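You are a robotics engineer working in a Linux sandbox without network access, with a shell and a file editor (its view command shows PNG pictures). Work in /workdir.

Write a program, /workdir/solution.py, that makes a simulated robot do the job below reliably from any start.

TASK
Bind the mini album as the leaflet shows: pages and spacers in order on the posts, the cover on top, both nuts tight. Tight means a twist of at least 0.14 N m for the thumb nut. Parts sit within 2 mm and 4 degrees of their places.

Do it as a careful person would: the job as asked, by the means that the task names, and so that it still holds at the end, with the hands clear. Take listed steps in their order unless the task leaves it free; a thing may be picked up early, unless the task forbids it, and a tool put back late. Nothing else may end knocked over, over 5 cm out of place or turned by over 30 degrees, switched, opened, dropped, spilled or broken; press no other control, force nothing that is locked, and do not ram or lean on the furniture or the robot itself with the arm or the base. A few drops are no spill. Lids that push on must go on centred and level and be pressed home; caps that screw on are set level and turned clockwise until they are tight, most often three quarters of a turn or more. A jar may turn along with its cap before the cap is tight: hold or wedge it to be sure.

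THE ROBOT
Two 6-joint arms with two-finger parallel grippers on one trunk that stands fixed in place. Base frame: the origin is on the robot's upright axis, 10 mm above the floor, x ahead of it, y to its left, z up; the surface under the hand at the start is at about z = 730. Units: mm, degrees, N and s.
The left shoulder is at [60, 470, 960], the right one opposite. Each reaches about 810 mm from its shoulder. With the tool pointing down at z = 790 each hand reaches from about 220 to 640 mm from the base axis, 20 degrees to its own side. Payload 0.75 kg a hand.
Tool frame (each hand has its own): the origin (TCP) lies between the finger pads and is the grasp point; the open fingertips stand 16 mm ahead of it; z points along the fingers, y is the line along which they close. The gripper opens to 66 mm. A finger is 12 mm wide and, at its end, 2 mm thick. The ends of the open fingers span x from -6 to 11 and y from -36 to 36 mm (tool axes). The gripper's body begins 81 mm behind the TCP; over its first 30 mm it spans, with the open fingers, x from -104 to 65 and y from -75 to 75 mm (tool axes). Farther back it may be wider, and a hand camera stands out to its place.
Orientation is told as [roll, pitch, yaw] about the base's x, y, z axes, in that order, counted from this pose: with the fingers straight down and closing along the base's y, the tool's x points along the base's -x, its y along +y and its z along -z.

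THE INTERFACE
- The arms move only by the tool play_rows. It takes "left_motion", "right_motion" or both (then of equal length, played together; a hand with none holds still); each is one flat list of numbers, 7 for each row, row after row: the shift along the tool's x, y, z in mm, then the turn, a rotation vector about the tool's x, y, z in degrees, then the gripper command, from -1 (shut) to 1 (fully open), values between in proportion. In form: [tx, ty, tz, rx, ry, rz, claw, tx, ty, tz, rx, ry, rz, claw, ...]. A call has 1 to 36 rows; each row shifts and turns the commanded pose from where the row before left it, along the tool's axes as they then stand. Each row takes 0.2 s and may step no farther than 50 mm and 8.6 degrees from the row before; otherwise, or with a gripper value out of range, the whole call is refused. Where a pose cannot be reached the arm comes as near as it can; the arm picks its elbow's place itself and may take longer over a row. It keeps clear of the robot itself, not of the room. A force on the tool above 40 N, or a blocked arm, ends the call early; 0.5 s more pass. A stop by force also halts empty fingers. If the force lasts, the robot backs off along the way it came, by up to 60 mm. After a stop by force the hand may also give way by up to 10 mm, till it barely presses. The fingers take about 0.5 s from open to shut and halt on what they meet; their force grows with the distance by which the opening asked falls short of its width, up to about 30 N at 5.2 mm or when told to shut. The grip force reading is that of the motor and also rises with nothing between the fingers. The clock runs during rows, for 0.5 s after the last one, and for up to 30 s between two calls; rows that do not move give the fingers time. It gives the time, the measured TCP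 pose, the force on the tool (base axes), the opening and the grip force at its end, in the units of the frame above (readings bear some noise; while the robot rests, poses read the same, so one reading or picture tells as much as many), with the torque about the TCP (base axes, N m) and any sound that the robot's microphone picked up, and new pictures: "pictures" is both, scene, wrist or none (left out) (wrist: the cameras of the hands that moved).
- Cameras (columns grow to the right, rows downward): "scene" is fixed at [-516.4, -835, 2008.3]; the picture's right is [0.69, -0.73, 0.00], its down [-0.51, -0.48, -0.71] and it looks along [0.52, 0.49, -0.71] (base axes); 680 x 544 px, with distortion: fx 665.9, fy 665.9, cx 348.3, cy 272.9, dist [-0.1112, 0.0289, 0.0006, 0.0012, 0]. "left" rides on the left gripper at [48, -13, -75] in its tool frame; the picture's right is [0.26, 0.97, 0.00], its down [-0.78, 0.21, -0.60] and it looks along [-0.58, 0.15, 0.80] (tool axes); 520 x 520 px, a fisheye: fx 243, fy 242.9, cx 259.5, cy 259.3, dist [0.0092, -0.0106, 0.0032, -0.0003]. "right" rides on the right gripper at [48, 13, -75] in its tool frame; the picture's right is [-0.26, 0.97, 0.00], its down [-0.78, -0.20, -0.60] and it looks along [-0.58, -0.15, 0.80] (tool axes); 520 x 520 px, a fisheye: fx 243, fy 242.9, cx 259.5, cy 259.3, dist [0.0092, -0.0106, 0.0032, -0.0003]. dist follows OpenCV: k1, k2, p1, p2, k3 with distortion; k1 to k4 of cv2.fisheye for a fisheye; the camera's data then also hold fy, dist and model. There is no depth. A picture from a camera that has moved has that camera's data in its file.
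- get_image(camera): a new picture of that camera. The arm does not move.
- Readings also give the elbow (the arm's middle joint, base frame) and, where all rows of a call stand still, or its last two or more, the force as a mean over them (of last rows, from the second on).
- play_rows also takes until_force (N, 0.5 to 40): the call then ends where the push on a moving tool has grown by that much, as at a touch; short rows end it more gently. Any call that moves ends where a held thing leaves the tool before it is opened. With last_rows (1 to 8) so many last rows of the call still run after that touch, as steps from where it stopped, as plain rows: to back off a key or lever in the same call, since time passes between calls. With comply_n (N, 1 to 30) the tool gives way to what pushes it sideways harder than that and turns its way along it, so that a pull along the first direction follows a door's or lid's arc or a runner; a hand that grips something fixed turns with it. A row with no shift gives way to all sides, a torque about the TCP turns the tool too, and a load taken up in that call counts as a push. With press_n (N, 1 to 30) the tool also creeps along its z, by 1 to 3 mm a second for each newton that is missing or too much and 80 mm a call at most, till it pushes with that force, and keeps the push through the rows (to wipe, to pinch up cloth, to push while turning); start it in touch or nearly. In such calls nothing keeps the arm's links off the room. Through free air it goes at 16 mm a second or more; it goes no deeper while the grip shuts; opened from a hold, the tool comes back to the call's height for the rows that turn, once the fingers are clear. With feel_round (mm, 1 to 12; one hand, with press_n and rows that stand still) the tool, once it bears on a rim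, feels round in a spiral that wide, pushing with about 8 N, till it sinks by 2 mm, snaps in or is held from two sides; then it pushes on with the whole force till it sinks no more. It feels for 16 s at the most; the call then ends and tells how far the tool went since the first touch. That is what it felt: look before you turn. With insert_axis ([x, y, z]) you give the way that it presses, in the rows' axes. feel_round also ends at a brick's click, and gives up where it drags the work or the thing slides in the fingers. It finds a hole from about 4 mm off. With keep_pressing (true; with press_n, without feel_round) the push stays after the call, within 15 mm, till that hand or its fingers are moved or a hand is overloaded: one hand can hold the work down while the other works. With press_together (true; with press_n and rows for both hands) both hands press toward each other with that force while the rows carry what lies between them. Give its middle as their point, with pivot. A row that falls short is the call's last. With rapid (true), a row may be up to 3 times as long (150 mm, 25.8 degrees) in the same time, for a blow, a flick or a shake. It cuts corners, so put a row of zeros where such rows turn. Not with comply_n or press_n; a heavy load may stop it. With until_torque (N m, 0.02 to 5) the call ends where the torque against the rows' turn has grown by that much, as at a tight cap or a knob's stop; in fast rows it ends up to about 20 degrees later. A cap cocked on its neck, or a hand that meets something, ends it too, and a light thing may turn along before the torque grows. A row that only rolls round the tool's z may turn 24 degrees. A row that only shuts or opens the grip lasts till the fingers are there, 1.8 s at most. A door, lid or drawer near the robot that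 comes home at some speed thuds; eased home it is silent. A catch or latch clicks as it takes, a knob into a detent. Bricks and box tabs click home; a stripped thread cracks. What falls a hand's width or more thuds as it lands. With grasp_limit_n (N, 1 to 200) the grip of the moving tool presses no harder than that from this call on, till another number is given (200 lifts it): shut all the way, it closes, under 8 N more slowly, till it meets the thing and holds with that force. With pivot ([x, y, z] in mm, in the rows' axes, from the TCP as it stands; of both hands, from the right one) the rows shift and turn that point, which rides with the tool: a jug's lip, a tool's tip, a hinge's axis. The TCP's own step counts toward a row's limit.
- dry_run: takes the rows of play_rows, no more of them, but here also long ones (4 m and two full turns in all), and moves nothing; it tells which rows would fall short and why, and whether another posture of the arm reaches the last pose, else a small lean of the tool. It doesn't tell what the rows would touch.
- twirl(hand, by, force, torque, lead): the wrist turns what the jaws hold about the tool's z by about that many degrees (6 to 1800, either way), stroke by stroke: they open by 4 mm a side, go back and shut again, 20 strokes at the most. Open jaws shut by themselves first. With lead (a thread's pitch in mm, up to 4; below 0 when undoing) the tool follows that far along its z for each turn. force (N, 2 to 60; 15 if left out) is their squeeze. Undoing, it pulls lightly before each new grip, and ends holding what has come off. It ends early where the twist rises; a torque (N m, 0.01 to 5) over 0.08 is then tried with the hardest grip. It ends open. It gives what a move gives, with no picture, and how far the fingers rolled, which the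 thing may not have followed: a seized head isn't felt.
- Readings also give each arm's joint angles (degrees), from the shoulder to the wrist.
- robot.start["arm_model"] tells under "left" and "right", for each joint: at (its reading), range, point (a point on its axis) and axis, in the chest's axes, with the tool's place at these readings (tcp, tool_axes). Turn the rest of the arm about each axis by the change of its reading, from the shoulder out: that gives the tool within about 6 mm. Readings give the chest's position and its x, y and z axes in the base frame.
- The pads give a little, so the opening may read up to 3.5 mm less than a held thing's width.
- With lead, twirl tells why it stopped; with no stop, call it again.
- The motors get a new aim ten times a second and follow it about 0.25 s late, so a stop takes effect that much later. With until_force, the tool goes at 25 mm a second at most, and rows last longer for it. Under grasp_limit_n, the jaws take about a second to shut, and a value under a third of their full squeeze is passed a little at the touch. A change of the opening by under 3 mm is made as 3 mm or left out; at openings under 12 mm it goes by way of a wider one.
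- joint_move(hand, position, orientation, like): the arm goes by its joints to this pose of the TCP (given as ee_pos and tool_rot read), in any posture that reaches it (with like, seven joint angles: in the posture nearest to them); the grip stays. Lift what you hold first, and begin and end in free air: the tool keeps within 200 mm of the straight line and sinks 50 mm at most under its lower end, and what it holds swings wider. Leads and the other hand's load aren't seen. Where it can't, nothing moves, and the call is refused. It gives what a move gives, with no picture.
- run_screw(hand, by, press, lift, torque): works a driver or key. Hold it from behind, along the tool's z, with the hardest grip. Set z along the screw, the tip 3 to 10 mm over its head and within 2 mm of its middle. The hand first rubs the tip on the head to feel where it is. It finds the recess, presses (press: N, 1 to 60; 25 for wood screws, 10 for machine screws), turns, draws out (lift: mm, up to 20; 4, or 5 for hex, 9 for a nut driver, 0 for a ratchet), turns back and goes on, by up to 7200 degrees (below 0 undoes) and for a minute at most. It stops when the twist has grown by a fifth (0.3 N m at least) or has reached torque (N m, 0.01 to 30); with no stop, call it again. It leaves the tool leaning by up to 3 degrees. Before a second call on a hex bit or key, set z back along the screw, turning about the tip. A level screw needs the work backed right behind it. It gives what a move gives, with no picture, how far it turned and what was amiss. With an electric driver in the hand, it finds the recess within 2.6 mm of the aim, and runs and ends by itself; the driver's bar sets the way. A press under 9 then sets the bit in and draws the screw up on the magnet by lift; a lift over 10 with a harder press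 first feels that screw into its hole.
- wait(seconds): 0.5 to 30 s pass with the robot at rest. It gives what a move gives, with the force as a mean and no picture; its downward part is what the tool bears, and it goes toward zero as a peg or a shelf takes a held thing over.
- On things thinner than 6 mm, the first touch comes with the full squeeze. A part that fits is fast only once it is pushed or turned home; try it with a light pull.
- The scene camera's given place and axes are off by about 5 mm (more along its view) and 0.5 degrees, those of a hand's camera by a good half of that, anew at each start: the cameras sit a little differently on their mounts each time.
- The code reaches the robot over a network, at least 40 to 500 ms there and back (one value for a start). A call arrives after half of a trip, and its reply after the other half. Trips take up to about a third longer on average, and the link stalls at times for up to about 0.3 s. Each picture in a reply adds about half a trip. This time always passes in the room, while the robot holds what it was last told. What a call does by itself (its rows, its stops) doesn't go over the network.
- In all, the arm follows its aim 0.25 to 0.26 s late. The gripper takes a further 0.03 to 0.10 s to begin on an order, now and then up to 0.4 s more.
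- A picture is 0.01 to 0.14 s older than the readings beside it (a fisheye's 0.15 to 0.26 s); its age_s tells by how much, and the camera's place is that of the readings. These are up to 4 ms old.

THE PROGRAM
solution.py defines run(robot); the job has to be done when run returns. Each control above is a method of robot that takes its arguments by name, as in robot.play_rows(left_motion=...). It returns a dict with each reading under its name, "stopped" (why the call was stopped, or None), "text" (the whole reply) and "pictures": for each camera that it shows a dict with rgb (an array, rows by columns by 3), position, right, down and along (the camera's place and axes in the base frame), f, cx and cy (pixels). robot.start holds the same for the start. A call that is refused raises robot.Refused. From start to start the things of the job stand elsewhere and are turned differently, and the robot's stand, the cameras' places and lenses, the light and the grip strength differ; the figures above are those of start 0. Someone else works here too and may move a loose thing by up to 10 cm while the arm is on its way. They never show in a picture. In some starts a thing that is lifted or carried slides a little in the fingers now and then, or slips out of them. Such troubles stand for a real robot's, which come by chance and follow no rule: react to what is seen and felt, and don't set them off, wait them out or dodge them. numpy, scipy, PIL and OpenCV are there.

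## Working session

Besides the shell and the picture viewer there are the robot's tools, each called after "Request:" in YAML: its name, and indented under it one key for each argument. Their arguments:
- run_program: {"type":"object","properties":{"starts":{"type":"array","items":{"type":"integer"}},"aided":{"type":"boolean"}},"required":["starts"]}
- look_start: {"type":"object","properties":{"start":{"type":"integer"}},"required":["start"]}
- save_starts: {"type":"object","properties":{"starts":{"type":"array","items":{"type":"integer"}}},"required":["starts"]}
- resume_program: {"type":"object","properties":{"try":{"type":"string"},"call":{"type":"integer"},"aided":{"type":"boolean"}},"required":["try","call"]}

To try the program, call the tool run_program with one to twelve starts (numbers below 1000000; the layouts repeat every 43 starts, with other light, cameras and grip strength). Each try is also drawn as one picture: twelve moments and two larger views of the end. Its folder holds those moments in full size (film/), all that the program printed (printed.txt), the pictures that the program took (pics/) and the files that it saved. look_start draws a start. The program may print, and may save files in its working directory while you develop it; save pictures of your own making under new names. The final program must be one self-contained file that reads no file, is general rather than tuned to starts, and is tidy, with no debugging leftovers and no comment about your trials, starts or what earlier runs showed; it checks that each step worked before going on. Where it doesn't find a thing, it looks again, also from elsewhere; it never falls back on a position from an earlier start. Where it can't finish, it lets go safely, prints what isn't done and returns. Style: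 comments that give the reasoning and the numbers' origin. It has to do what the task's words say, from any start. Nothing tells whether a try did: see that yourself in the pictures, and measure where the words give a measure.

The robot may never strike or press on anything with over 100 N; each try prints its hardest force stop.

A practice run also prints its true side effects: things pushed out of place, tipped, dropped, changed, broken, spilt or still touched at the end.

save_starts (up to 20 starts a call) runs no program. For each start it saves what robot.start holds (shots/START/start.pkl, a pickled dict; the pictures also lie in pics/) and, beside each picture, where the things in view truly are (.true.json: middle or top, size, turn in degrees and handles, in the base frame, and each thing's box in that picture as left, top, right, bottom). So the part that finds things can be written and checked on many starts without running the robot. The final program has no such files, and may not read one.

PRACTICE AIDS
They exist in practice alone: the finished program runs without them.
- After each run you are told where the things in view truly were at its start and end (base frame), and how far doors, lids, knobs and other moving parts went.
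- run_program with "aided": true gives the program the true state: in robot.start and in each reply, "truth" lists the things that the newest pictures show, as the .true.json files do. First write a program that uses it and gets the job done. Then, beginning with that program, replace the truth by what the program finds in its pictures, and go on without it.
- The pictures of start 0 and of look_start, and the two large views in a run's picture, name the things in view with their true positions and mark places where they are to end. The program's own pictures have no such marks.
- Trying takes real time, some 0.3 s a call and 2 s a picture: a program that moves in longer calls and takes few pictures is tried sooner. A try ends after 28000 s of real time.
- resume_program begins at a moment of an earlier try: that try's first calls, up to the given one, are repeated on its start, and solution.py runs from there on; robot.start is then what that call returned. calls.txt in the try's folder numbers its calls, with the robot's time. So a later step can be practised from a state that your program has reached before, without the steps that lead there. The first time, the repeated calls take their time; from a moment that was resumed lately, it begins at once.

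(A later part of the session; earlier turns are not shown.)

View /workdir/dev/m0.png

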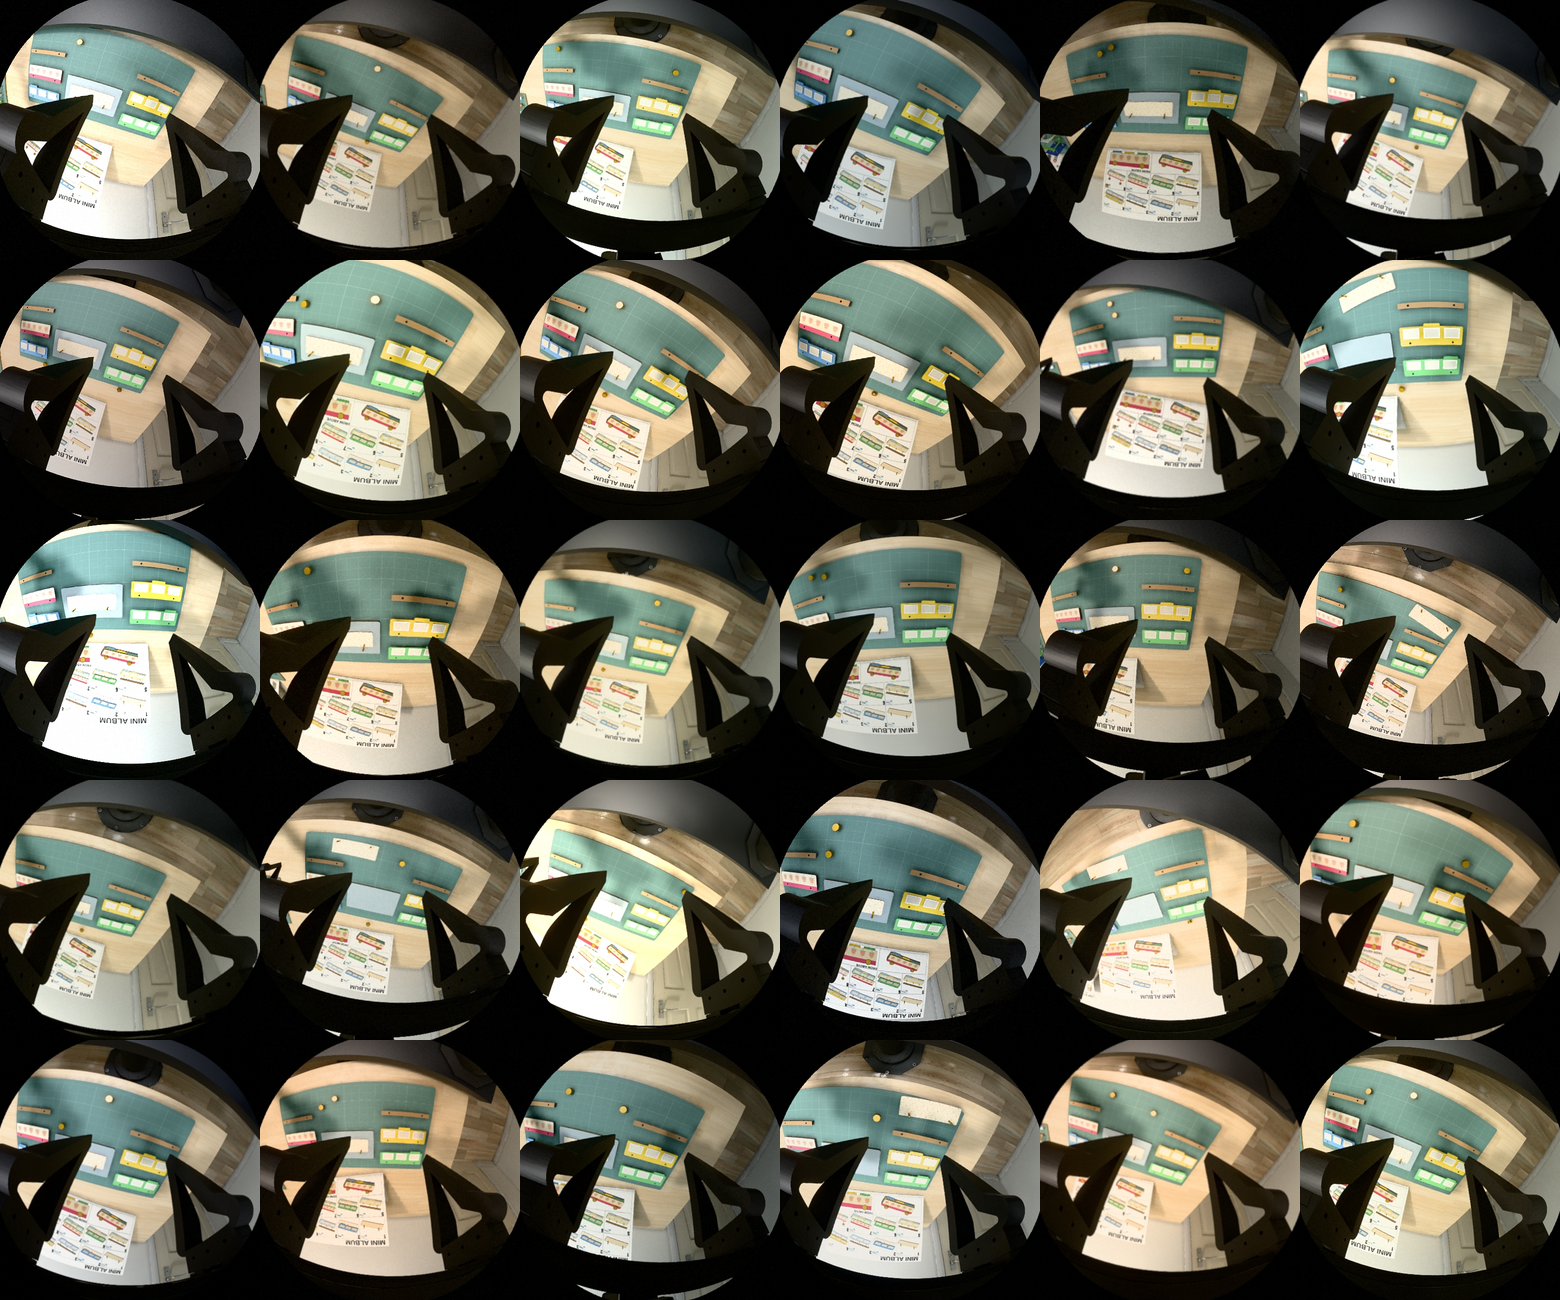

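```bash
cd /workdir; cat > dev/base0.py <<'E'
import pickle, time, os, sys
import numpy as np
from scipy.spatial.transform import Rotation as Ro
np.set_printoptions(suppress=True,precision=2,linewidth=200)
DOWN=np.diag([-1.,1,-1])
def rpy(r,p,y): return Ro.from_euler('xyz',[r,p,y],degrees=True).as_matrix()@DOWN
def rv(v): return Ro.from_rotvec(v,degrees=True).as_matrix()
LOG=[]
class Arm:
    def __init__(s,robot,h):
        s.r=robot;s.h=h;s.last=robot.start;s.grip=1.0
        s.cp,s.cR=s.pose()
    def pose(s):
        return np.array(s.last[s.h+'_ee_pos']),rpy(*s.last[s.h+'_tool_rot'])
    def cmd(s,p,R,step=30,hold=0,tag='',**kw):
        p=np.array(p,float)
        w=Ro.from_matrix(s.cR.T@R).as_rotvec(degrees=True)
        n=int(max(1,np.ceil(np.linalg.norm(p-s.cp)/step),np.ceil(np.linalg.norm(w)/8)))
        rows=[];Rk=s.cR
        for k in range(n):
            rows+=list(Rk.T@(p-s.cp)/n)+list(w/n)+[s.grip]
            Rk=Rk@rv(w/n)
        rows+=[0,0,0,0,0,0,s.grip]*hold
        s.last=s.r.play_rows(**{s.h+'_motion':[float(x) for x in rows]},**kw)
        s.cp,s.cR=p,R
        mp,mR=s.pose()
        L=s.last
        print(len(LOG),tag,s.h,'t',L['time'],'cmd',p,'err',mp-p,Ro.from_matrix(mR@R.T).as_rotvec(degrees=True),'F',L[s.h+'_ft_force'],L[s.h+'_ft_torque'],L[s.h+'_finger_gap'],L[s.h+'_finger_force'],L['stopped'])
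        LOG.append(dict(L,hand=s.h,cp=p,cR=R,tag=tag))
        return L
def save(): pickle.dump(LOG,open('log.pkl','wb'))
E
cat dev/base0.py > solution.py; cat >> solution.py <<'E'
def run(robot):
    print(robot.start['truth'])
    print([m for m in dir(robot) if not m.startswith('_')])
    LOG.append(robot.start)
    A={h:Arm(robot,h) for h in('left','right')}
    c=np.array([424,-9,756.]);yaw=-3;B=rv([0,0,yaw])
    P=lambda x,y,z:c+B@[x,y,z]
    L,R=A['left'],A['right']
    L.cmd([330,330,1000],rpy(0,0,-45))
    R.cmd(P(0,-150,150),rpy(0,0,yaw+90),pictures='both')
    print(R.last['text'])
    for x,y,z in [(105,-205,80),(105,-205,30),(20,-205,30),(-60,-205,30),(-141,-201,40),(60,0,120),(60,0,60),(60,0,25),(60,-50,60)]:
        if np.hypot(*(R.cp-P(x,y,z))[:2])>5:
            q=R.cp.copy();q[2]=max(q[2],c[2]+60);R.cmd(q,R.cR)
        R.cmd(P(x,y,z+10),rpy(0,0,yaw+90),hold=2,pictures='wrist')
    R.cmd(P(60,0,100),rpy(0,0,yaw+90),hold=2,pictures='wrist')
    for g in(0.5,0,-0.5,-1):
        R.grip=g;R.cmd(R.cp,R.cR,hold=2,pictures='wrist')
    R.grip=1
    for ax in range(3):
        for d in [1,1,1,1,1,1,-1,-1,-1,-1,-1,-1]:
            R.cmd(R.cp+np.eye(3)[ax]*d,R.cR,tag='step')
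    R.cmd([330,-330,1000],rpy(0,0,45))
    L.cmd(P(0,150,150),rpy(0,0,yaw-90),pictures='both')
    for x,y,z in [(105,205,80),(105,205,30),(15,205,30),(-60,205,30),(-113,220,40),(60,0,120),(60,0,60),(60,0,25),(60,50,60)]:
        if np.hypot(*(L.cp-P(x,y,z))[:2])>5:
            q=L.cp.copy();q[2]=max(q[2],c[2]+60);L.cmd(q,L.cR)
        L.cmd(P(x,y,z+10),rpy(0,0,yaw-90),hold=2,pictures='wrist')
    print(L.last['truth'])
    L.cmd(P(60,50,150),L.cR)
    save()
E
```

```text
(no output)
```

Request:
run_program:
  starts: [2]
  aided: true

```text
start 2: the program ran to its end; ended at 86 s after 76 calls; force stops 0; side effects: none; picture: runs/005_start2/film.png
truly, at the start (base frame, mm): album back cover middle [484.0, -11.0, 771.0], turned -93.0 degrees; album page middle [521.0, -218.0, 759.0], turned -93.0 degrees; spacer strip middle [373.0, 199.0, 757.0], turned -93.0 degrees; album page middle [450.0, 195.0, 759.0], turned -93.0 degrees; spacer strip middle [354.0, -211.0, 757.0], turned -93.0 degrees; album page middle [540.0, 191.0, 757.0], turned -93.0 degrees; album front cover middle [434.0, -214.0, 757.0], turned -93.0 degrees; thumb nut middle [273.0, -202.0, 755.0], turned 172.0 degrees; thumb nut middle [323.0, 217.0, 755.0], turned -27.0 degrees; album project board middle [424.0, -9.0, 747.0], turned -93.0 degrees
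truly, at the end (base frame, mm): album back cover middle [484.0, -11.0, 771.0], turned -93.0 degrees; album page middle [521.0, -218.0, 759.0], turned -93.0 degrees; spacer strip middle [373.0, 199.0, 757.0], turned -93.0 degrees; album page middle [450.0, 195.0, 759.0], turned -93.0 degrees; spacer strip middle [354.0, -211.0, 757.0], turned -93.0 degrees; album page middle [540.0, 191.0, 757.0], turned -93.0 degrees; album front cover middle [434.0, -214.0, 757.0], turned -93.0 degrees; thumb nut middle [273.0, -202.0, 755.0], turned 172.0 degrees; thumb nut middle [323.0, 217.0, 755.0], turned -27.0 degrees; album project board middle [424.0, -9.0, 747.0], turned -93.0 degrees; album leaflet middle [761.0, -91.0, 872.0], turned -98.0 degrees; battery light bar middle [482.0, -586.0, 756.0], turned -93.0 degrees; tree layer middle [529.0, -589.0, 798.0], turned -93.0 degrees; scalloped mount middle [577.0, -591.0, 798.0], turned -93.0 degrees; grass layer middle [627.0, -594.0, 798.0], turned -93.0 degrees
] F [-5.4, 5.8, -1.9] [-0.18, -0.07, -0.01] 66.0 0.0 None
75  left t 85.0 cmd [486.53  37.79 826.  ] err [-31.73  41.21 -28.3 ] [1.27 1.34 0.01] F [11.8, -12.5, -2.4] [0.15, 0.22, 0.01] 66.0 0.0 None
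[{'name': 'album back cover', 'centre': [484.0, -11.0, 771.0], 'size': [160.0, 50.0, 31.0], 'yaw': -93.0, 'tilt': 0, 'foot_top_z': [756.0, 787.0]}, {'name': 'album page', 'centre': [521.0, -218.0, 759.0], 'size': [160.0, 57.0, 6.0], 'yaw': -93.0, 'tilt': 0, 'foot_top_z': [756.0, 762.0]}, {'name': 'spacer strip', 'centre': [373.0, 199.0, 757.0], 'size': [160.0, 14.0, 3.0], 'yaw': -93.0, 'tilt': 0, 'foot_top_z': [756.0, 759.0]}, {'name': 'album page', 'centre': [450.0, 195.0, 759.0], 'size': [160.0, 57.0, 6.0], 'yaw': -93.0, 'tilt': 0, 'foot_top_z': [756.0, 762.0]}, {'name': 'spacer strip', 'centre': [354.0, -211.0, 757.0], 'size': [160.0, 14.0, 3.0], 'yaw': -93.0, 'tilt': 0, 'foot_top_z': [756.0, 759.0]}, {'name': 'album page', 'centre': [540.0, 191.0, 757.0], 'size': [160.0, 57.0, 3.0], 'yaw': -93.0, 'tilt': 0, 'foot_top_z': [756.0, 759.0]}, {'name': 'album front cover', 'centre': [434.0, -214.0, 757.0], 'size': [160.0, 50.0, 3.0], 'yaw': -93.0, 'tilt': 0, 'foot_top_z': [756.0, 759.0]}, {'name': 'thumb nut', 'centre': [273.0, -202.0, 755.0], 'size': [20.0, 20.0, 14.0], 'yaw': 172.0, 'tilt': 0, 'foot_top_z': [748.0, 761.0]}, {'name': 'thumb nut', 'centre': [323.0, 217.0, 755.0], 'size': [20.0, 20.0, 14.0], 'yaw': -27.0, 'tilt': 0, 'foot_top_z': [748.0, 761.0]}, {'name': 'album project board', 'centre': [424.0, -9.0, 747.0], 'size': [600.0, 330.0, 17.0], 'yaw': -93.0, 'tilt': 0, 'foot_top_z': [739.0, 756.0]}, {'name': 'album leaflet', 'centre': [761.0, -91.0, 872.0], 'size': [420.0, 193.0, 265.0], 'yaw': -98.0, 'tilt': 0, 'foot_top_z': [739.0, 1004.0]}, {'name': 'battery light bar', 'centre': [482.0, -586.0, 756.0], 'size': [139.0, 16.0, 16.0], 'yaw': -93.0, 'tilt': 0, 'foot_top_z': [748.0, 764.0]}, {'name': 'tree layer', 'centre': [529.0, -589.0, 798.0], 'size': [140.0, 2.0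, 100.0], 'yaw': -93.0, 'tilt': 2, 'foot_top_z': [748.0, 848.0]}, {'name': 'scalloped mount', 'centre': [577.0, -591.0, 798.0], 'size': [140.0, 2.0, 100.0], 'yaw': -93.0, 'tilt': 2, 'foot_top_z': [748.0, 848.0]}, {'name': 'grass layer', 'centre': [627.0, -594.0, 798.0], 'size': [140.0, 2.0, 100.0], 'yaw': -93.0, 'tilt': 2, 'foot_top_z': [748.0, 848.0]}]
76  left t 86.2 cmd [486.53  37.79 906.  ] err [-30.63  42.61 -32.1 ] [1.48 1.52 0.02] F [0.9, 0.4, -4.3] [-0.15, -0.15, 0.01] 66.0 0.1 None
```

```bash
cd /workdir; ls runs/005_start2 runs/005_start2/pics | head -40; cut -c1-220 runs/005_start2/printed.txt | sed -n 2,110p; head -5 runs/005_start2/calls.txt | cut -c1-200
```

```text
runs/005_start2:
calls.txt
film
film.png
log.pkl
pics
printed.txt
solution.py

runs/005_start2/pics:
000_left.json
000_left.png
000_right.json
000_right.png
000_scene.json
000_scene.png
002_right.json
002_right.png
002_scene.json
002_scene.png
004_right.json
004_right.png
005_right.json
005_right.png
008_right.json
008_right.png
010_right.json
010_right.png
012_right.json
012_right.png
015_right.json
015_right.png
016_right.json
016_right.png
017_right.json
017_right.png
020_right.json
020_right.png
021_right.json
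021_right.png
['Refused', 'start']
1  left t 2.0 cmd [ 330.  330. 1000.] err [-0.6 -4.  -3.5] [0.14 0.71 0.1 ] F [6.8, -4.0, 1.1] [0.13, 0.16, -0.04] 66.0 0.0 None
2  right t 4.8 cmd [ 416.15 -158.79  906.  ] err [-1.65 -0.41  3.4 ] [0.22 0.29 0.  ] F [-4.8, -3.4, 0.2] [-0.19, 0.17, -0.02] 66.0 0.0 None
time: 4.8
left_ee_pos: [328.8, 327.8, 995.2]
left_tool_rot: [-0.4, 0.6, -44.9]
left_ft_force: [6.1, -3.9, 3.4]
left_ft_torque: [0.15, 0.16, 0.0]
left_finger_gap: 66.0
left_finger_force: 0.0
left_joint angles: [27.7, -8.4, 0.0, 112.0, 0.2, 77.2, -17.2]
left_elbow: [73.0, 463.1, 1265.0]
right_ee_pos: [414.5, -159.2, 909.4]
right_tool_rot: [0.3, -0.2, 87.0]
right_ft_force: [-4.8, -3.4, 0.2]
right_ft_torque: [-0.19, 0.17, -0.02]
right_finger_gap: 66.0
right_finger_force: 0.0
right_joint angles: [41.1, 26.4, 0.0, 81.6, 0.3, 72.1, -46.1]
right_elbow: [200.9, -347.1, 1202.1]
right joints allow a turn about the tool's z of: [220.0, -120.0]
chest position: [0.1, 0.0, 960.0]
chest axes: [[1.0, 0.0, 0.0], [0.0, 1.0, 0.0], [0.0, 0.0, 1.0]]
3  right t 5.7 cmd [ 416.15 -158.79  906.  ] err [-0.65  0.19  3.4 ] [0.41 0.18 0.2 ] F [-2.7, -2.7, 1.3] [-0.2, 0.23, 0.0] 66.0 0.0 None
4  right t 7.7 cmd [ 518.13 -219.21  846.  ] err [-2.73  1.51  3.1 ] [0.61 0.27 0.2 ] F [-10.5, -5.4, 1.3] [-0.05, -0.04, 0.03] 66.0 0.0 None
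5  right t 9.1 cmd [ 518.13 -219.21  796.  ] err [1.87 3.71 5.8 ] [ 0.79 -0.14  0.2 ] F [-0.4, 0.1, 4.0] [-0.15, 0.2, 0.0] 66.0 0.1 None
6  right t 9.9 cmd [ 518.13 -219.21  816.  ] err [ -4.23   0.31 -14.5 ] [-0.12  1.61  0.2 ] F [1.9, 1.2, -4.2] [0.04, -0.24, 0.02] 66.0 0.1 None
7  right t 11.4 cmd [ 433.24 -214.77  796.  ] err [ -3.04  -1.23 -12.8 ] [-0.41  1.72  0.29] F [9.0, 5.1, -5.1] [-0.18, 0.2, 0.04] 66.0 0.0 None
8  right t 12.2 cmd [ 433.24 -214.77  816.  ] err [ -4.74  -2.33 -14.7 ] [-0.51  1.83  0.29] F [0.4, 0.6, -5.2] [0.08, -0.2, -0.01] 66.0 0.1 None
9  right t 13.8 cmd [ 353.35 -210.58  796.  ] err [-0.95 -0.92 -8.  ] [-0.33  1.32  0.2 ] F [7.3, 5.2, -4.2] [-0.14, 0.23, 0.02] 66.0 0.1 None
10  right t 14.6 cmd [ 353.35 -210.58  816.  ] err [ -2.65  -2.22 -12.2 ] [-0.52  1.53  0.19] F [0.0, -0.5, -5.7] [0.16, -0.13, -0.02] 66.0 0.0 None
11  right t 16.2 cmd [ 272.67 -202.35  806.  ] err [ 1.83 -1.85 -7.5 ] [-0.55  0.93  0.1 ] F [6.1, 6.4, -4.3] [-0.2, 0.21, 0.0] 66.0 0.1 None
12  right t 17.0 cmd [ 272.67 -202.35  816.  ] err [ 1.63 -2.25 -8.1 ] [-0.36  0.82  0.1 ] F [3.2, 4.5, -5.5] [0.18, -0.12, 0.0] 66.0 0.1 None
13  right t 19.7 cmd [483.92 -12.14 886.  ] err [-23.92 -19.76  -3.2 ] [0.51 0.17 0.1 ] F [-7.6, -8.4, -0.8] [0.2, -0.12, -0.02] 66.0 0.0 None
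14  right t 21.1 cmd [483.92 -12.14 826.  ] err [-22.22 -18.46  -6.  ] [0.21 0.19 0.  ] F [-8.5, -9.1, 0.4] [0.22, -0.14, 0.0] 66.0 0.0 None
15  right t 22.5 cmd [483.92 -12.14 791.  ] err [-22.62 -17.96  -1.  ] [ 0.5  -0.03  0.  ] F [2.2, 3.0, 2.7] [-0.14, 0.23, 0.01] 66.0 0.1 None
16  right t 23.3 cmd [483.92 -12.14 816.  ] err [-27.72 -23.26 -25.6 ] [-1.03  1.36 -0.01] F [-3.5, -4.4, -2.3] [0.21, -0.11, 0.0] 66.0 0.1 None
17  right t 24.7 cmd [481.3  -62.07 826.  ] err [-28.9  -20.53 -27.5 ] [-1.31  1.77 -0.02] F [12.8, 13.7, -3.7] [-0.18, 0.18, -0.04] 66.0 0.2 None
18  right t 26.1 cmd [483.92 -12.14 856.  ] err [-23.12 -18.56  -4.  ] [0.3  0.08 0.  ] F [-12.5, -13.9, -0.5] [0.21, -0.12, 0.01] 66.0 0.0 None
19  right t 27.5 cmd [483.92 -12.14 856.  ] err [-23.62 -19.06  -4.1 ] [0.12 0.29 0.  ] F [-11.9, -13.4, -0.6] [0.16, -0.2, 0.01] 49.9 0.0 None
20  right t 28.9 cmd [483.92 -12.14 856.  ] err [-23.32 -18.86  -7.9 ] [0.21 0.19 0.  ] F [5.1, 5.9, 2.5] [-0.24, 0.12, 0.0] 33.0 0.1 None
21  right t 30.3 cmd [483.92 -12.14 856.  ] err [-24.12 -18.76  -7.8 ] [0.01 0.2  0.1 ] F [-10.2, -11.3, -2.0] [0.2, -0.13, -0.02] 16.9 0.1 None
22  right t 31.5 cmd [483.92 -12.14 856.  ] err [-24.12 -18.76  -7.8 ] [0.01 0.2  0.1 ] F [2.9, 3.5, 2.2] [-0.15, 0.09, 0.0] 0.0 21.3 None
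23 step right t 32.4 cmd [484.92 -12.14 856.  ] err [-24.02 -17.96  -4.8 ] [ 0.3  -0.02  0.  ] F [-10.8, -11.6, 0.6] [0.13, -0.19, -0.02] 65.8 0.1 None
24 step right t 33.2 cmd [485.92 -12.14 856.  ] err [-23.62 -18.06  -3.9 ] [ 0.29 -0.12 -0.  ] F [-12.3, -13.7, 0.2] [0.15, -0.21, -0.04] 65.8 0.0 None
25 step right t 34.1 cmd [486.92 -12.14 856.  ] err [-23.72 -18.66  -4.2 ] [ 0.39 -0.12 -0.  ] F [-10.2, -10.5, 0.7] [0.11, -0.17, -0.04] 65.8 0.0 None
26 step right t 34.8 cmd [487.92 -12.14 856.  ] err [-24.32 -18.56  -4.3 ] [ 0.39 -0.12 -0.  ] F [-12.4, -12.2, -1.4] [0.14, -0.2, 0.0] 65.8 0.1 None
27 step right t 35.6 cmd [488.92 -12.14 856.  ] err [-24.42 -17.86  -3.8 ] [ 0.39 -0.12 -0.  ] F [-11.3, -11.7, -1.3] [0.17, -0.22, -0.02] 65.8 0.0 None
28 step right t 36.4 cmd [489.92 -12.14 856.  ] err [-24.52 -17.76  -4.4 ] [ 0.39 -0.12 -0.  ] F [-9.8, -10.4, 0.9] [0.17, -0.23, 0.0] 65.8 0.0 None
29 step right t 37.1 cmd [488.92 -12.14 856.  ] err [-23.02 -17.56  -4.5 ] [ 0.39 -0.12 -0.  ] F [2.1, 3.4, 1.9] [-0.17, 0.12, -0.06] 65.8 0.0 None
30 step right t 37.9 cmd [487.92 -12.14 856.  ] err [-23.92 -19.56 -12.2 ] [-0.28  0.42 -0.  ] F [5.1, 6.9, 1.8] [-0.23, 0.12, -0.02] 65.8 0.1 None
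31 step right t 38.8 cmd [486.92 -12.14 856.  ] err [-24.22 -20.86 -19.4 ] [-0.75  0.94 -0.01] F [7.3, 9.4, 0.0] [-0.19, 0.1, -0.01] 65.8 0.1 None
32 step right t 39.5 cmd [485.92 -12.14 856.  ] err [-23.22 -20.86 -19.4 ] [-0.75  0.94 -0.01] F [7.0, 8.2, 0.3] [-0.03, 0.06, 0.0] 65.8 0.1 None
33 step right t 40.3 cmd [484.92 -12.14 856.  ] err [-22.22 -20.86 -19.4 ] [-0.75  0.94 -0.01] F [9.5, 9.1, -1.4] [-0.17, 0.06, 0.02] 65.8 0.0 None
34 step right t 41.1 cmd [483.92 -12.14 856.  ] err [-24.42 -23.46 -29.5 ] [-1.52  1.58  0.08] F [14.9, 15.7, -1.7] [-0.22, 0.13, 0.02] 65.8 0.0 None
35 step right t 41.9 cmd [483.92 -11.14 856.  ] err [-24.62 -24.26 -29.3 ] [-1.52  1.58 -0.02] F [3.9, 3.7, -4.0] [0.02, -0.07, 0.03] 65.8 0.1 None
36 step right t 42.6 cmd [483.92 -10.14 856.  ] err [-22.02 -20.66 -16.  ] [-0.47  0.63 -0.  ] F [-5.8, -7.3, -2.1] [0.19, -0.21, -0.04] 65.8 0.1 None
37 step right t 43.4 cmd [483.92  -9.14 856.  ] err [-22.42 -20.06 -11.1 ] [-0.18  0.41 -0.  ] F [-7.6, -8.4, -0.9] [0.14, -0.17, 0.04] 65.8 0.0 None
38 step right t 44.2 cmd [483.92  -8.14 856.  ] err [-21.22 -19.16  -3.7 ] [ 0.39 -0.12  0.1 ] F [-9.5, -10.4, 0.7] [0.16, -0.21, 0.02] 65.8 0.1 None
39 step right t 44.9 cmd [483.92  -7.14 856.  ] err [-20.92 -19.36  -4.7 ] [ 0.39 -0.12  0.1 ] F [-7.3, -8.6, 0.8] [0.19, -0.22, 0.02] 65.8 0.0 None
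40 step right t 45.7 cmd [483.92  -6.14 856.  ] err [-20.92 -20.26  -4.6 ] [ 0.39 -0.12  0.1 ] F [-6.8, -8.3, 0.9] [0.15, -0.17, -0.01] 65.8 0.0 None
41 step right t 46.6 cmd [483.92  -7.14 856.  ] err [-22.42 -20.06 -10.7 ] [-0.08  0.3   0.1 ] F [3.9, 3.5, 1.3] [-0.22, 0.14, 0.01] 65.8 0.0 None
42 step right t 47.3 cmd [483.92  -8.14 856.  ] err [-24.92 -21.96 -24.5 ] [-1.04  1.16  0.09] F [9.5, 10.2, -1.2] [-0.23, 0.09, -0.01] 65.8 0.0 None
43 step right t 48.1 cmd [483.92  -9.14 856.  ] err [-26.22 -22.56 -31.2 ] [-1.52  1.58  0.08] F [13.1, 14.4, -2.5] [-0.23, 0.11, -0.02] 65.8 0.1 None
44 step right t 48.9 cmd [483.92 -10.14 856.  ] err [-26.22 -21.66 -31.5 ] [-1.52  1.58  0.08] F [3.5, 4.8, -4.2] [0.07, -0.08, -0.03] 65.8 0.0 None
45 step right t 49.6 cmd [483.92 -11.14 856.  ] err [-26.02 -21.26 -30.5 ] [-1.52  1.58 -0.02] F [14.0, 14.9, -1.4] [-0.19, 0.14, -0.02] 65.8 0.1 None
46 step right t 50.4 cmd [483.92 -12.14 856.  ] err [-26.12 -21.26 -30.2 ] [-1.52  1.58 -0.02] F [14.6, 15.5, -1.9] [-0.19, 0.15, -0.03] 65.8 0.1 None
47 step right t 51.2 cmd [483.92 -12.14 857.  ] err [-26.52 -21.76 -30.9 ] [-1.52  1.58 -0.02] F [13.3, 14.8, -2.2] [-0.2, 0.1, -0.01] 65.8 0.1 None
48 step right t 52.0 cmd [483.92 -12.14 858.  ] err [-26.52 -21.76 -31.8 ] [-1.52  1.58 -0.02] F [4.7, 5.9, -5.1] [0.05, -0.14, -0.01] 65.8 0.1 None
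49 step right t 52.7 cmd [483.92 -12.14 859.  ] err [-26.82 -22.26 -31.7 ] [-1.61  1.69 -0.02] F [-0.6, -0.8, -4.8] [0.15, -0.21, -0.02] 65.8 0.1 None
50 step right t 53.5 cmd [483.92 -12.14 860.  ] err [-26.12 -21.56 -29.1 ] [-1.42  1.48 -0.02] F [-1.5, -1.0, -4.2] [0.14, -0.18, 0.01] 65.8 0.1 None
51 step right t 54.3 cmd [483.92 -12.14 861.  ] err [-26.12 -21.56 -30.  ] [-1.42  1.48 -0.02] F [4.5, 5.0, -4.6] [0.11, -0.16, 0.0] 65.8 0.0 None
52 step right t 55.0 cmd [483.92 -12.14 862.  ] err [-26.32 -21.66 -29.9 ] [-1.42  1.48 -0.02] F [14.1, 14.9, -1.4] [-0.11, 0.06, -0.02] 65.8 0.0 None
53 step right t 55.8 cmd [483.92 -12.14 861.  ] err [-27.12 -22.66 -30.1 ] [-1.51  1.68 -0.02] F [14.4, 16.1, -1.8] [-0.21, 0.11, -0.01] 65.8 0.1 None
54 step right t 56.6 cmd [483.92 -12.14 860.  ] err [-27.12 -22.66 -29.1 ] [-1.52  1.58 -0.02] F [15.3, 17.0, -1.1] [-0.22, 0.11, 0.01] 65.8 0.1 None
55 step right t 57.5 cmd [483.92 -12.14 859.  ] err [-26.92 -22.56 -29.2 ] [-1.52  1.58 -0.02] F [13.4, 15.6, -1.7] [-0.23, 0.1, 0.0] 65.8 0.1 None
56 step right t 58.4 cmd [483.92 -12.14 858.  ] err [-26.12 -21.66 -26.7 ] [-1.23  1.37 -0.01] F [8.1, 10.0, -1.9] [-0.12, -0.02, -0.02] 65.8 0.0 None
57 step right t 59.2 cmd [483.92 -12.14 857.  ] err [-26.32 -21.86 -26.4 ] [-1.33  1.37 -0.02] F [13.6, 16.0, -2.1] [-0.23, 0.14, -0.03] 65.8 0.2 None
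58 step right t 59.9 cmd [483.92 -12.14 856.  ] err [-26.72 -22.36 -28.1 ] [-1.42  1.48 -0.02] F [7.6, 9.7, -2.5] [-0.18, 0.04, -0.04] 65.8 0.1 None
59  right t 63.1 cmd [ 330. -330. 1000.] err [-20.4 -17.1 -10.9] [0.42 0.43 0.4 ] F [7.5, 3.8, 0.3] [0.17, -0.22, 0.03] 65.8 0.0 None
60  left t 65.4 cmd [431.85 140.79 906.  ] err [-5.15  3.61  4.8 ] [-0.2   0.01  0.5 ] F [-7.5, 6.8, -0.1] [-0.11, -0.17, 0.04] 66.0 0.0 None
61  left t 66.2 cmd [431.85 140.79 906.  ] err [-4.15  2.91  4.4 ] [-0.2   0.01  0.4 ] F [-8.6, 7.5, -1.5] [-0.16, -0.11, 0.03] 66.0 0.0 None
62  left t 68.2 cmd [539.58 190.22 846.  ] err [-1.58 -1.52  1.9 ] [-0.31 -0.18  0.  ] F [-13.8, 7.5, -0.2] [-0.09, -0.15, -0.03] 66.0 0.1 None
63  left t 69.6 cmd [539.58 190.22 796.  ] err [ 3.02 -3.82  6.7 ] [-0.53 -0.47 -0.1 ] F [2.9, -1.6, 3.1] [0.16, 0.17, -0.02] 66.0 0.0 None
64  left t 70.4 cmd [539.58 190.22 816.  ] err [ -1.68  -0.52 -13.5 ] [ 0.35  0.88 -0.1 ] F [5.0, -2.7, -2.5] [-0.06, -0.21, 0.0] 66.0 0.0 None
65  left t 72.2 cmd [449.71 194.93 796.  ] err [ -1.61   3.17 -11.  ] [ 0.77  1.36 -0.09] F [9.8, -6.1, -3.5] [0.16, 0.17, -0.03] 66.0 0.0 None
66  left t 73.0 cmd [449.71 194.93 816.  ] err [ -2.41   3.87 -13.8 ] [ 0.77  1.26 -0.09] F [3.0, -1.8, -4.1] [-0.12, -0.15, -0.04] 66.0 0.0 None
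67  left t 74.5 cmd [374.81 198.86 796.  ] err [-1.31  0.84 -6.4 ] [0.65 0.97 0.01] F [7.5, -5.7, -3.6] [0.08, 0.19, 0.03] 66.0 0.0 None
68  left t 75.3 cmd [374.81 198.86 816.  ] err [-3.31  2.14 -9.8 ] [0.86 1.16 0.01] F [-0.9, 2.1, -4.9] [-0.17, -0.13, 0.02] 66.0 0.0 None
69  left t 76.7 cmd [322.67 216.61 806.  ] err [ 1.43 -2.81 -3.8 ] [0.54 0.67 0.  ] F [6.6, -5.6, -3.4] [0.11, 0.19, 0.06] 66.0 0.1 None
70  left t 77.5 cmd [322.67 216.61 816.  ] err [ 1.03 -2.11 -7.  ] [0.54 0.67 0.  ] F [3.5, -2.7, -5.5] [-0.15, -0.1, 0.04] 66.0 0.0 None
71  left t 80.0 cmd [483.92 -12.14 886.  ] err [-25.62  39.64 -10.1 ] [-0.32 -0.28  0.  ] F [-1.4, 1.9, 1.9] [0.05, 0.13, -0.01] 66.0 0.1 None
72  left t 81.4 cmd [483.92 -12.14 826.  ] err [-25.72  38.14  -6.9 ] [-0.42 -0.38  0.  ] F [3.2, -3.0, 2.6] [0.12, 0.18, -0.01] 66.0 0.0 None
73  left t 82.8 cmd [483.92 -12.14 791.  ] err [-25.72  37.54  -3.6 ] [-0.52 -0.37  0.  ] F [1.7, -2.0, 3.1] [0.09, 0.17, 0.0] 66.0 0.1 None
74  left t 83.6 cmd [483.92 -12.14 816.  ] err [-29.92  41.44 -24.3 ] [0.85 0.86 0.01] F [-5.4, 5.8, -1.9] [-0.18, -0.07, -0.01] 66.0 0.0 None
75  left t 85.0 cmd [486.53  37.79 826.  ] err [-31.73  41.21 -28.3 ] [1.27 1.34 0.01] F [11.8, -12.5, -2.4] [0.15, 0.22, 0.01] 66.0 0.0 None
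[{'name': 'album back cover', 'centre': [484.0, -11.0, 771.0], 'size': [160.0, 50.0, 31.0], 'yaw': -93.0, 'tilt': 0, 'foot_top_z': [756.0, 787.0]}, {'name': 'album page', 'centre': [521.0, -218.0, 759.0], 'size': [160.0,
76  left t 86.2 cmd [486.53  37.79 906.  ] err [-30.63  42.61 -32.1 ] [1.48 1.52 0.02] F [0.9, 0.4, -4.3] [-0.15, -0.15, 0.01] 66.0 0.1 None
1 2.0 s play_rows
2 4.8 s play_rows
3 5.7 s play_rows
4 7.7 s play_rows
5 9.1 s play_rows
```

```bash
cd /workdir; cat > dev/mont.py <<'E'
import sys,glob
from PIL import Image,ImageDraw
# usage: mont.py out cols scale run ids...
out,cols,sc,run=sys.argv[1],int(sys.argv[2]),float(sys.argv[3]),glob.glob('runs/%03d_*'%int(sys.argv[4]))[0]
fs=[]
for i in sys.argv[5:]:
    n=i.rstrip('lrs');c={'l':'left','r':'right','s':'scene'}.get(i[-1],'[lr]*')
    fs+=glob.glob(f'{run}/pics/{int(n):03d}_{c}.png')
w=int(520*sc)
M=Image.new('RGB',(w*cols,w*((len(fs)+cols-1)//cols)))
for k,f in enumerate(fs):
    im=Image.open(f).convert('RGB');im=im.resize((w,int(w*im.size[1]/im.size[0])),Image.LANCZOS);ImageDraw.Draw(im).text((2,2),f.split('/')[-1],fill='yellow');M.paste(im,(w*(k%cols),w*(k//cols)))
M.save(out)
E
python3 dev/mont.py dev/a.png 3 1.25 5 2r 5 8 10 12 15
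```

```text
(no output)
```

View /workdir/dev/a.png

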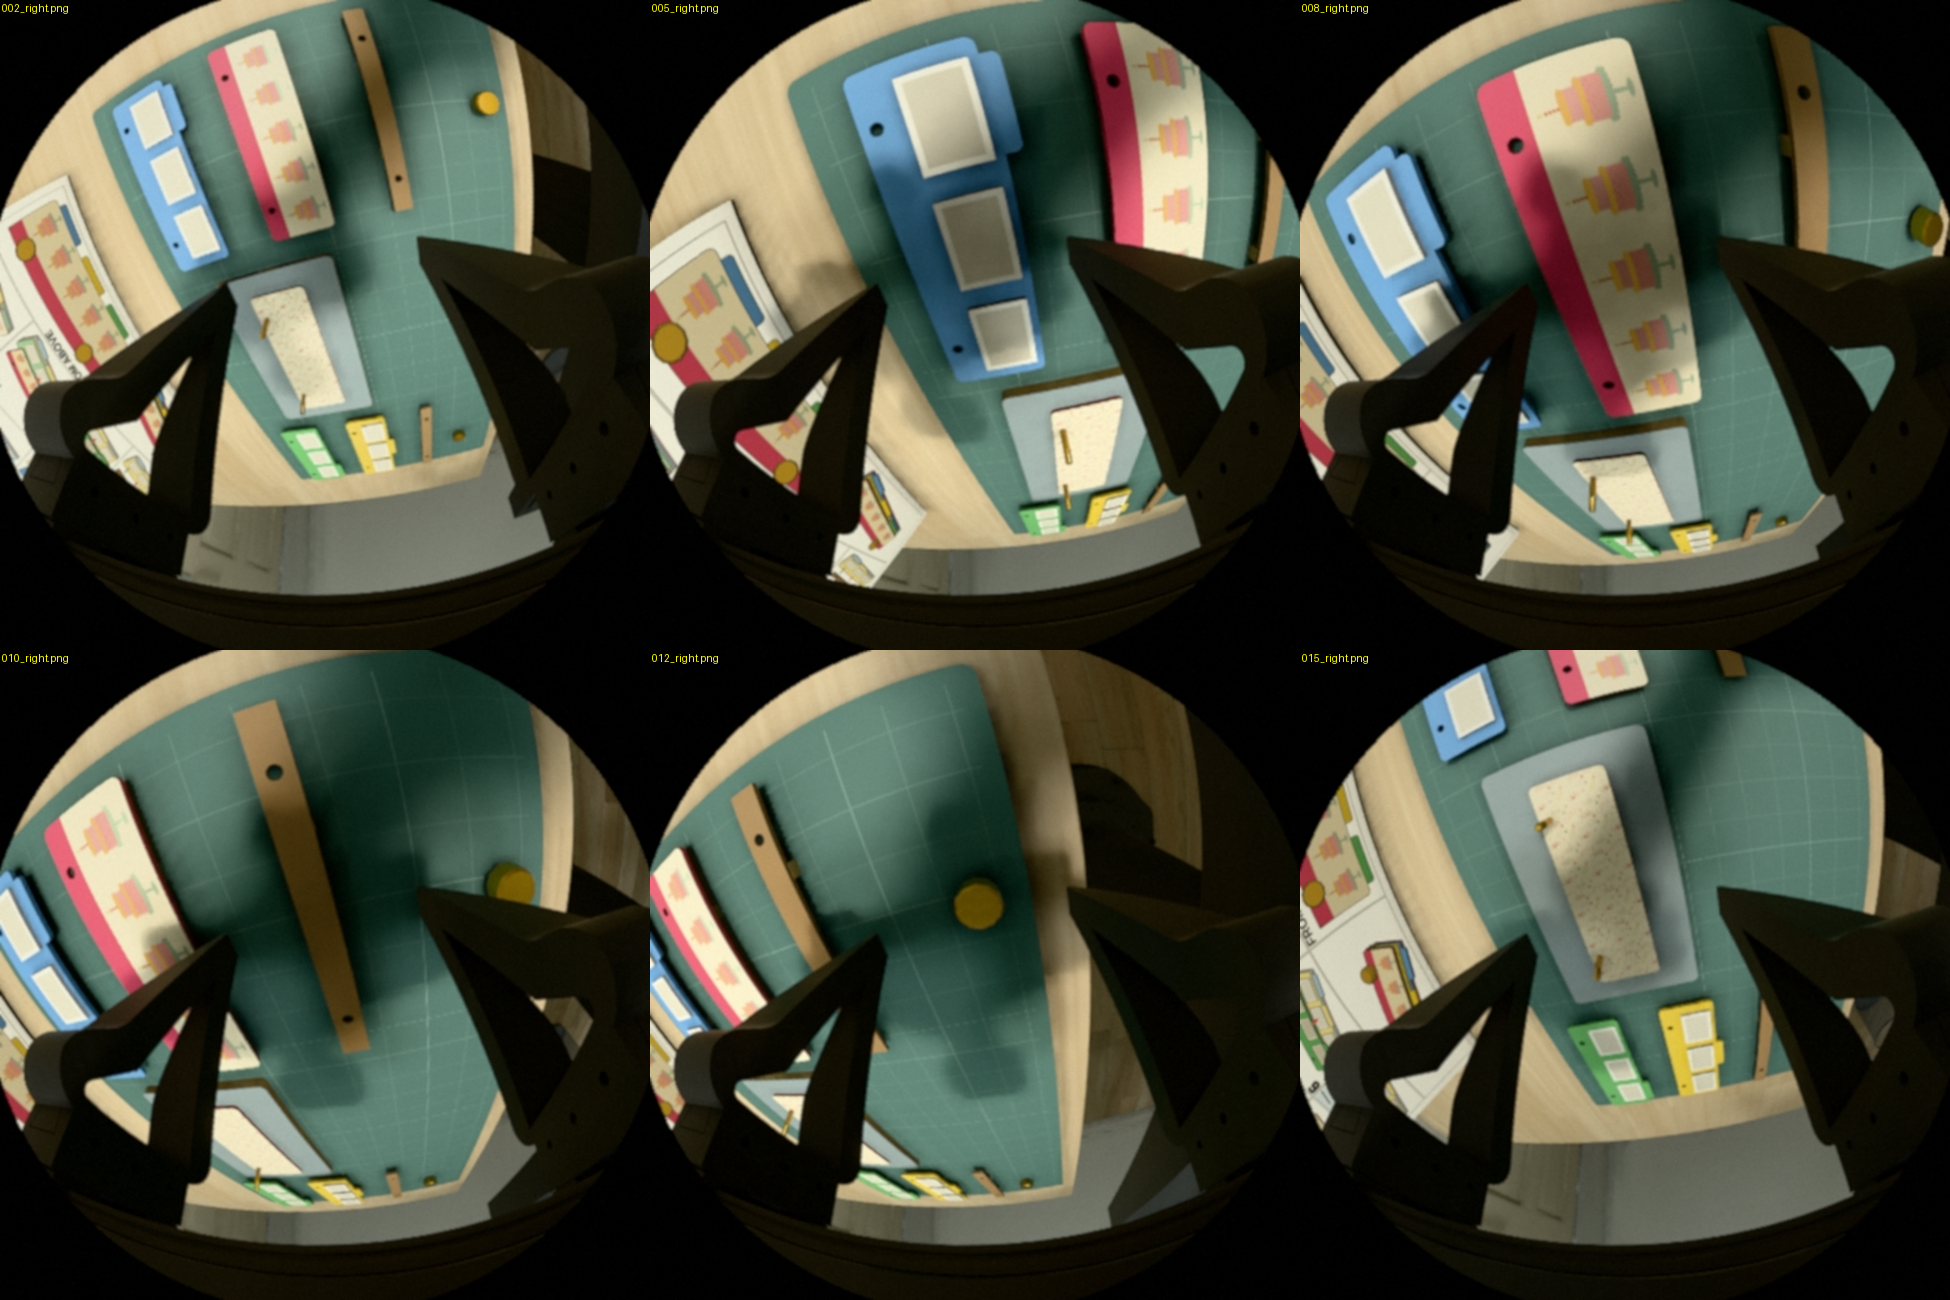

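```bash
cd /workdir; python3 dev/mont.py dev/a.png 3 1.1 5 19 21 22 63 65 73; python3 -c "
from PIL import Image
M=Image.new('RGB',(1800,600))
M.paste(Image.open('runs/005_start2/pics/005_right.png').crop((300,330,380,410)).resize((600,600),Image.BICUBIC),(0,0))
M.paste(Image.open('shots/5/pics/000_scene.png').crop((164,374,204,414)).resize((600,600),Image.BICUBIC),(600,0))
M.paste(Image.open('shots/6/pics/000_scene.png').crop((360,215,460,315)).resize((600,600),Image.BICUBIC),(1200,0))
M.save('dev/b.png')"
```

```text
(no output)
```

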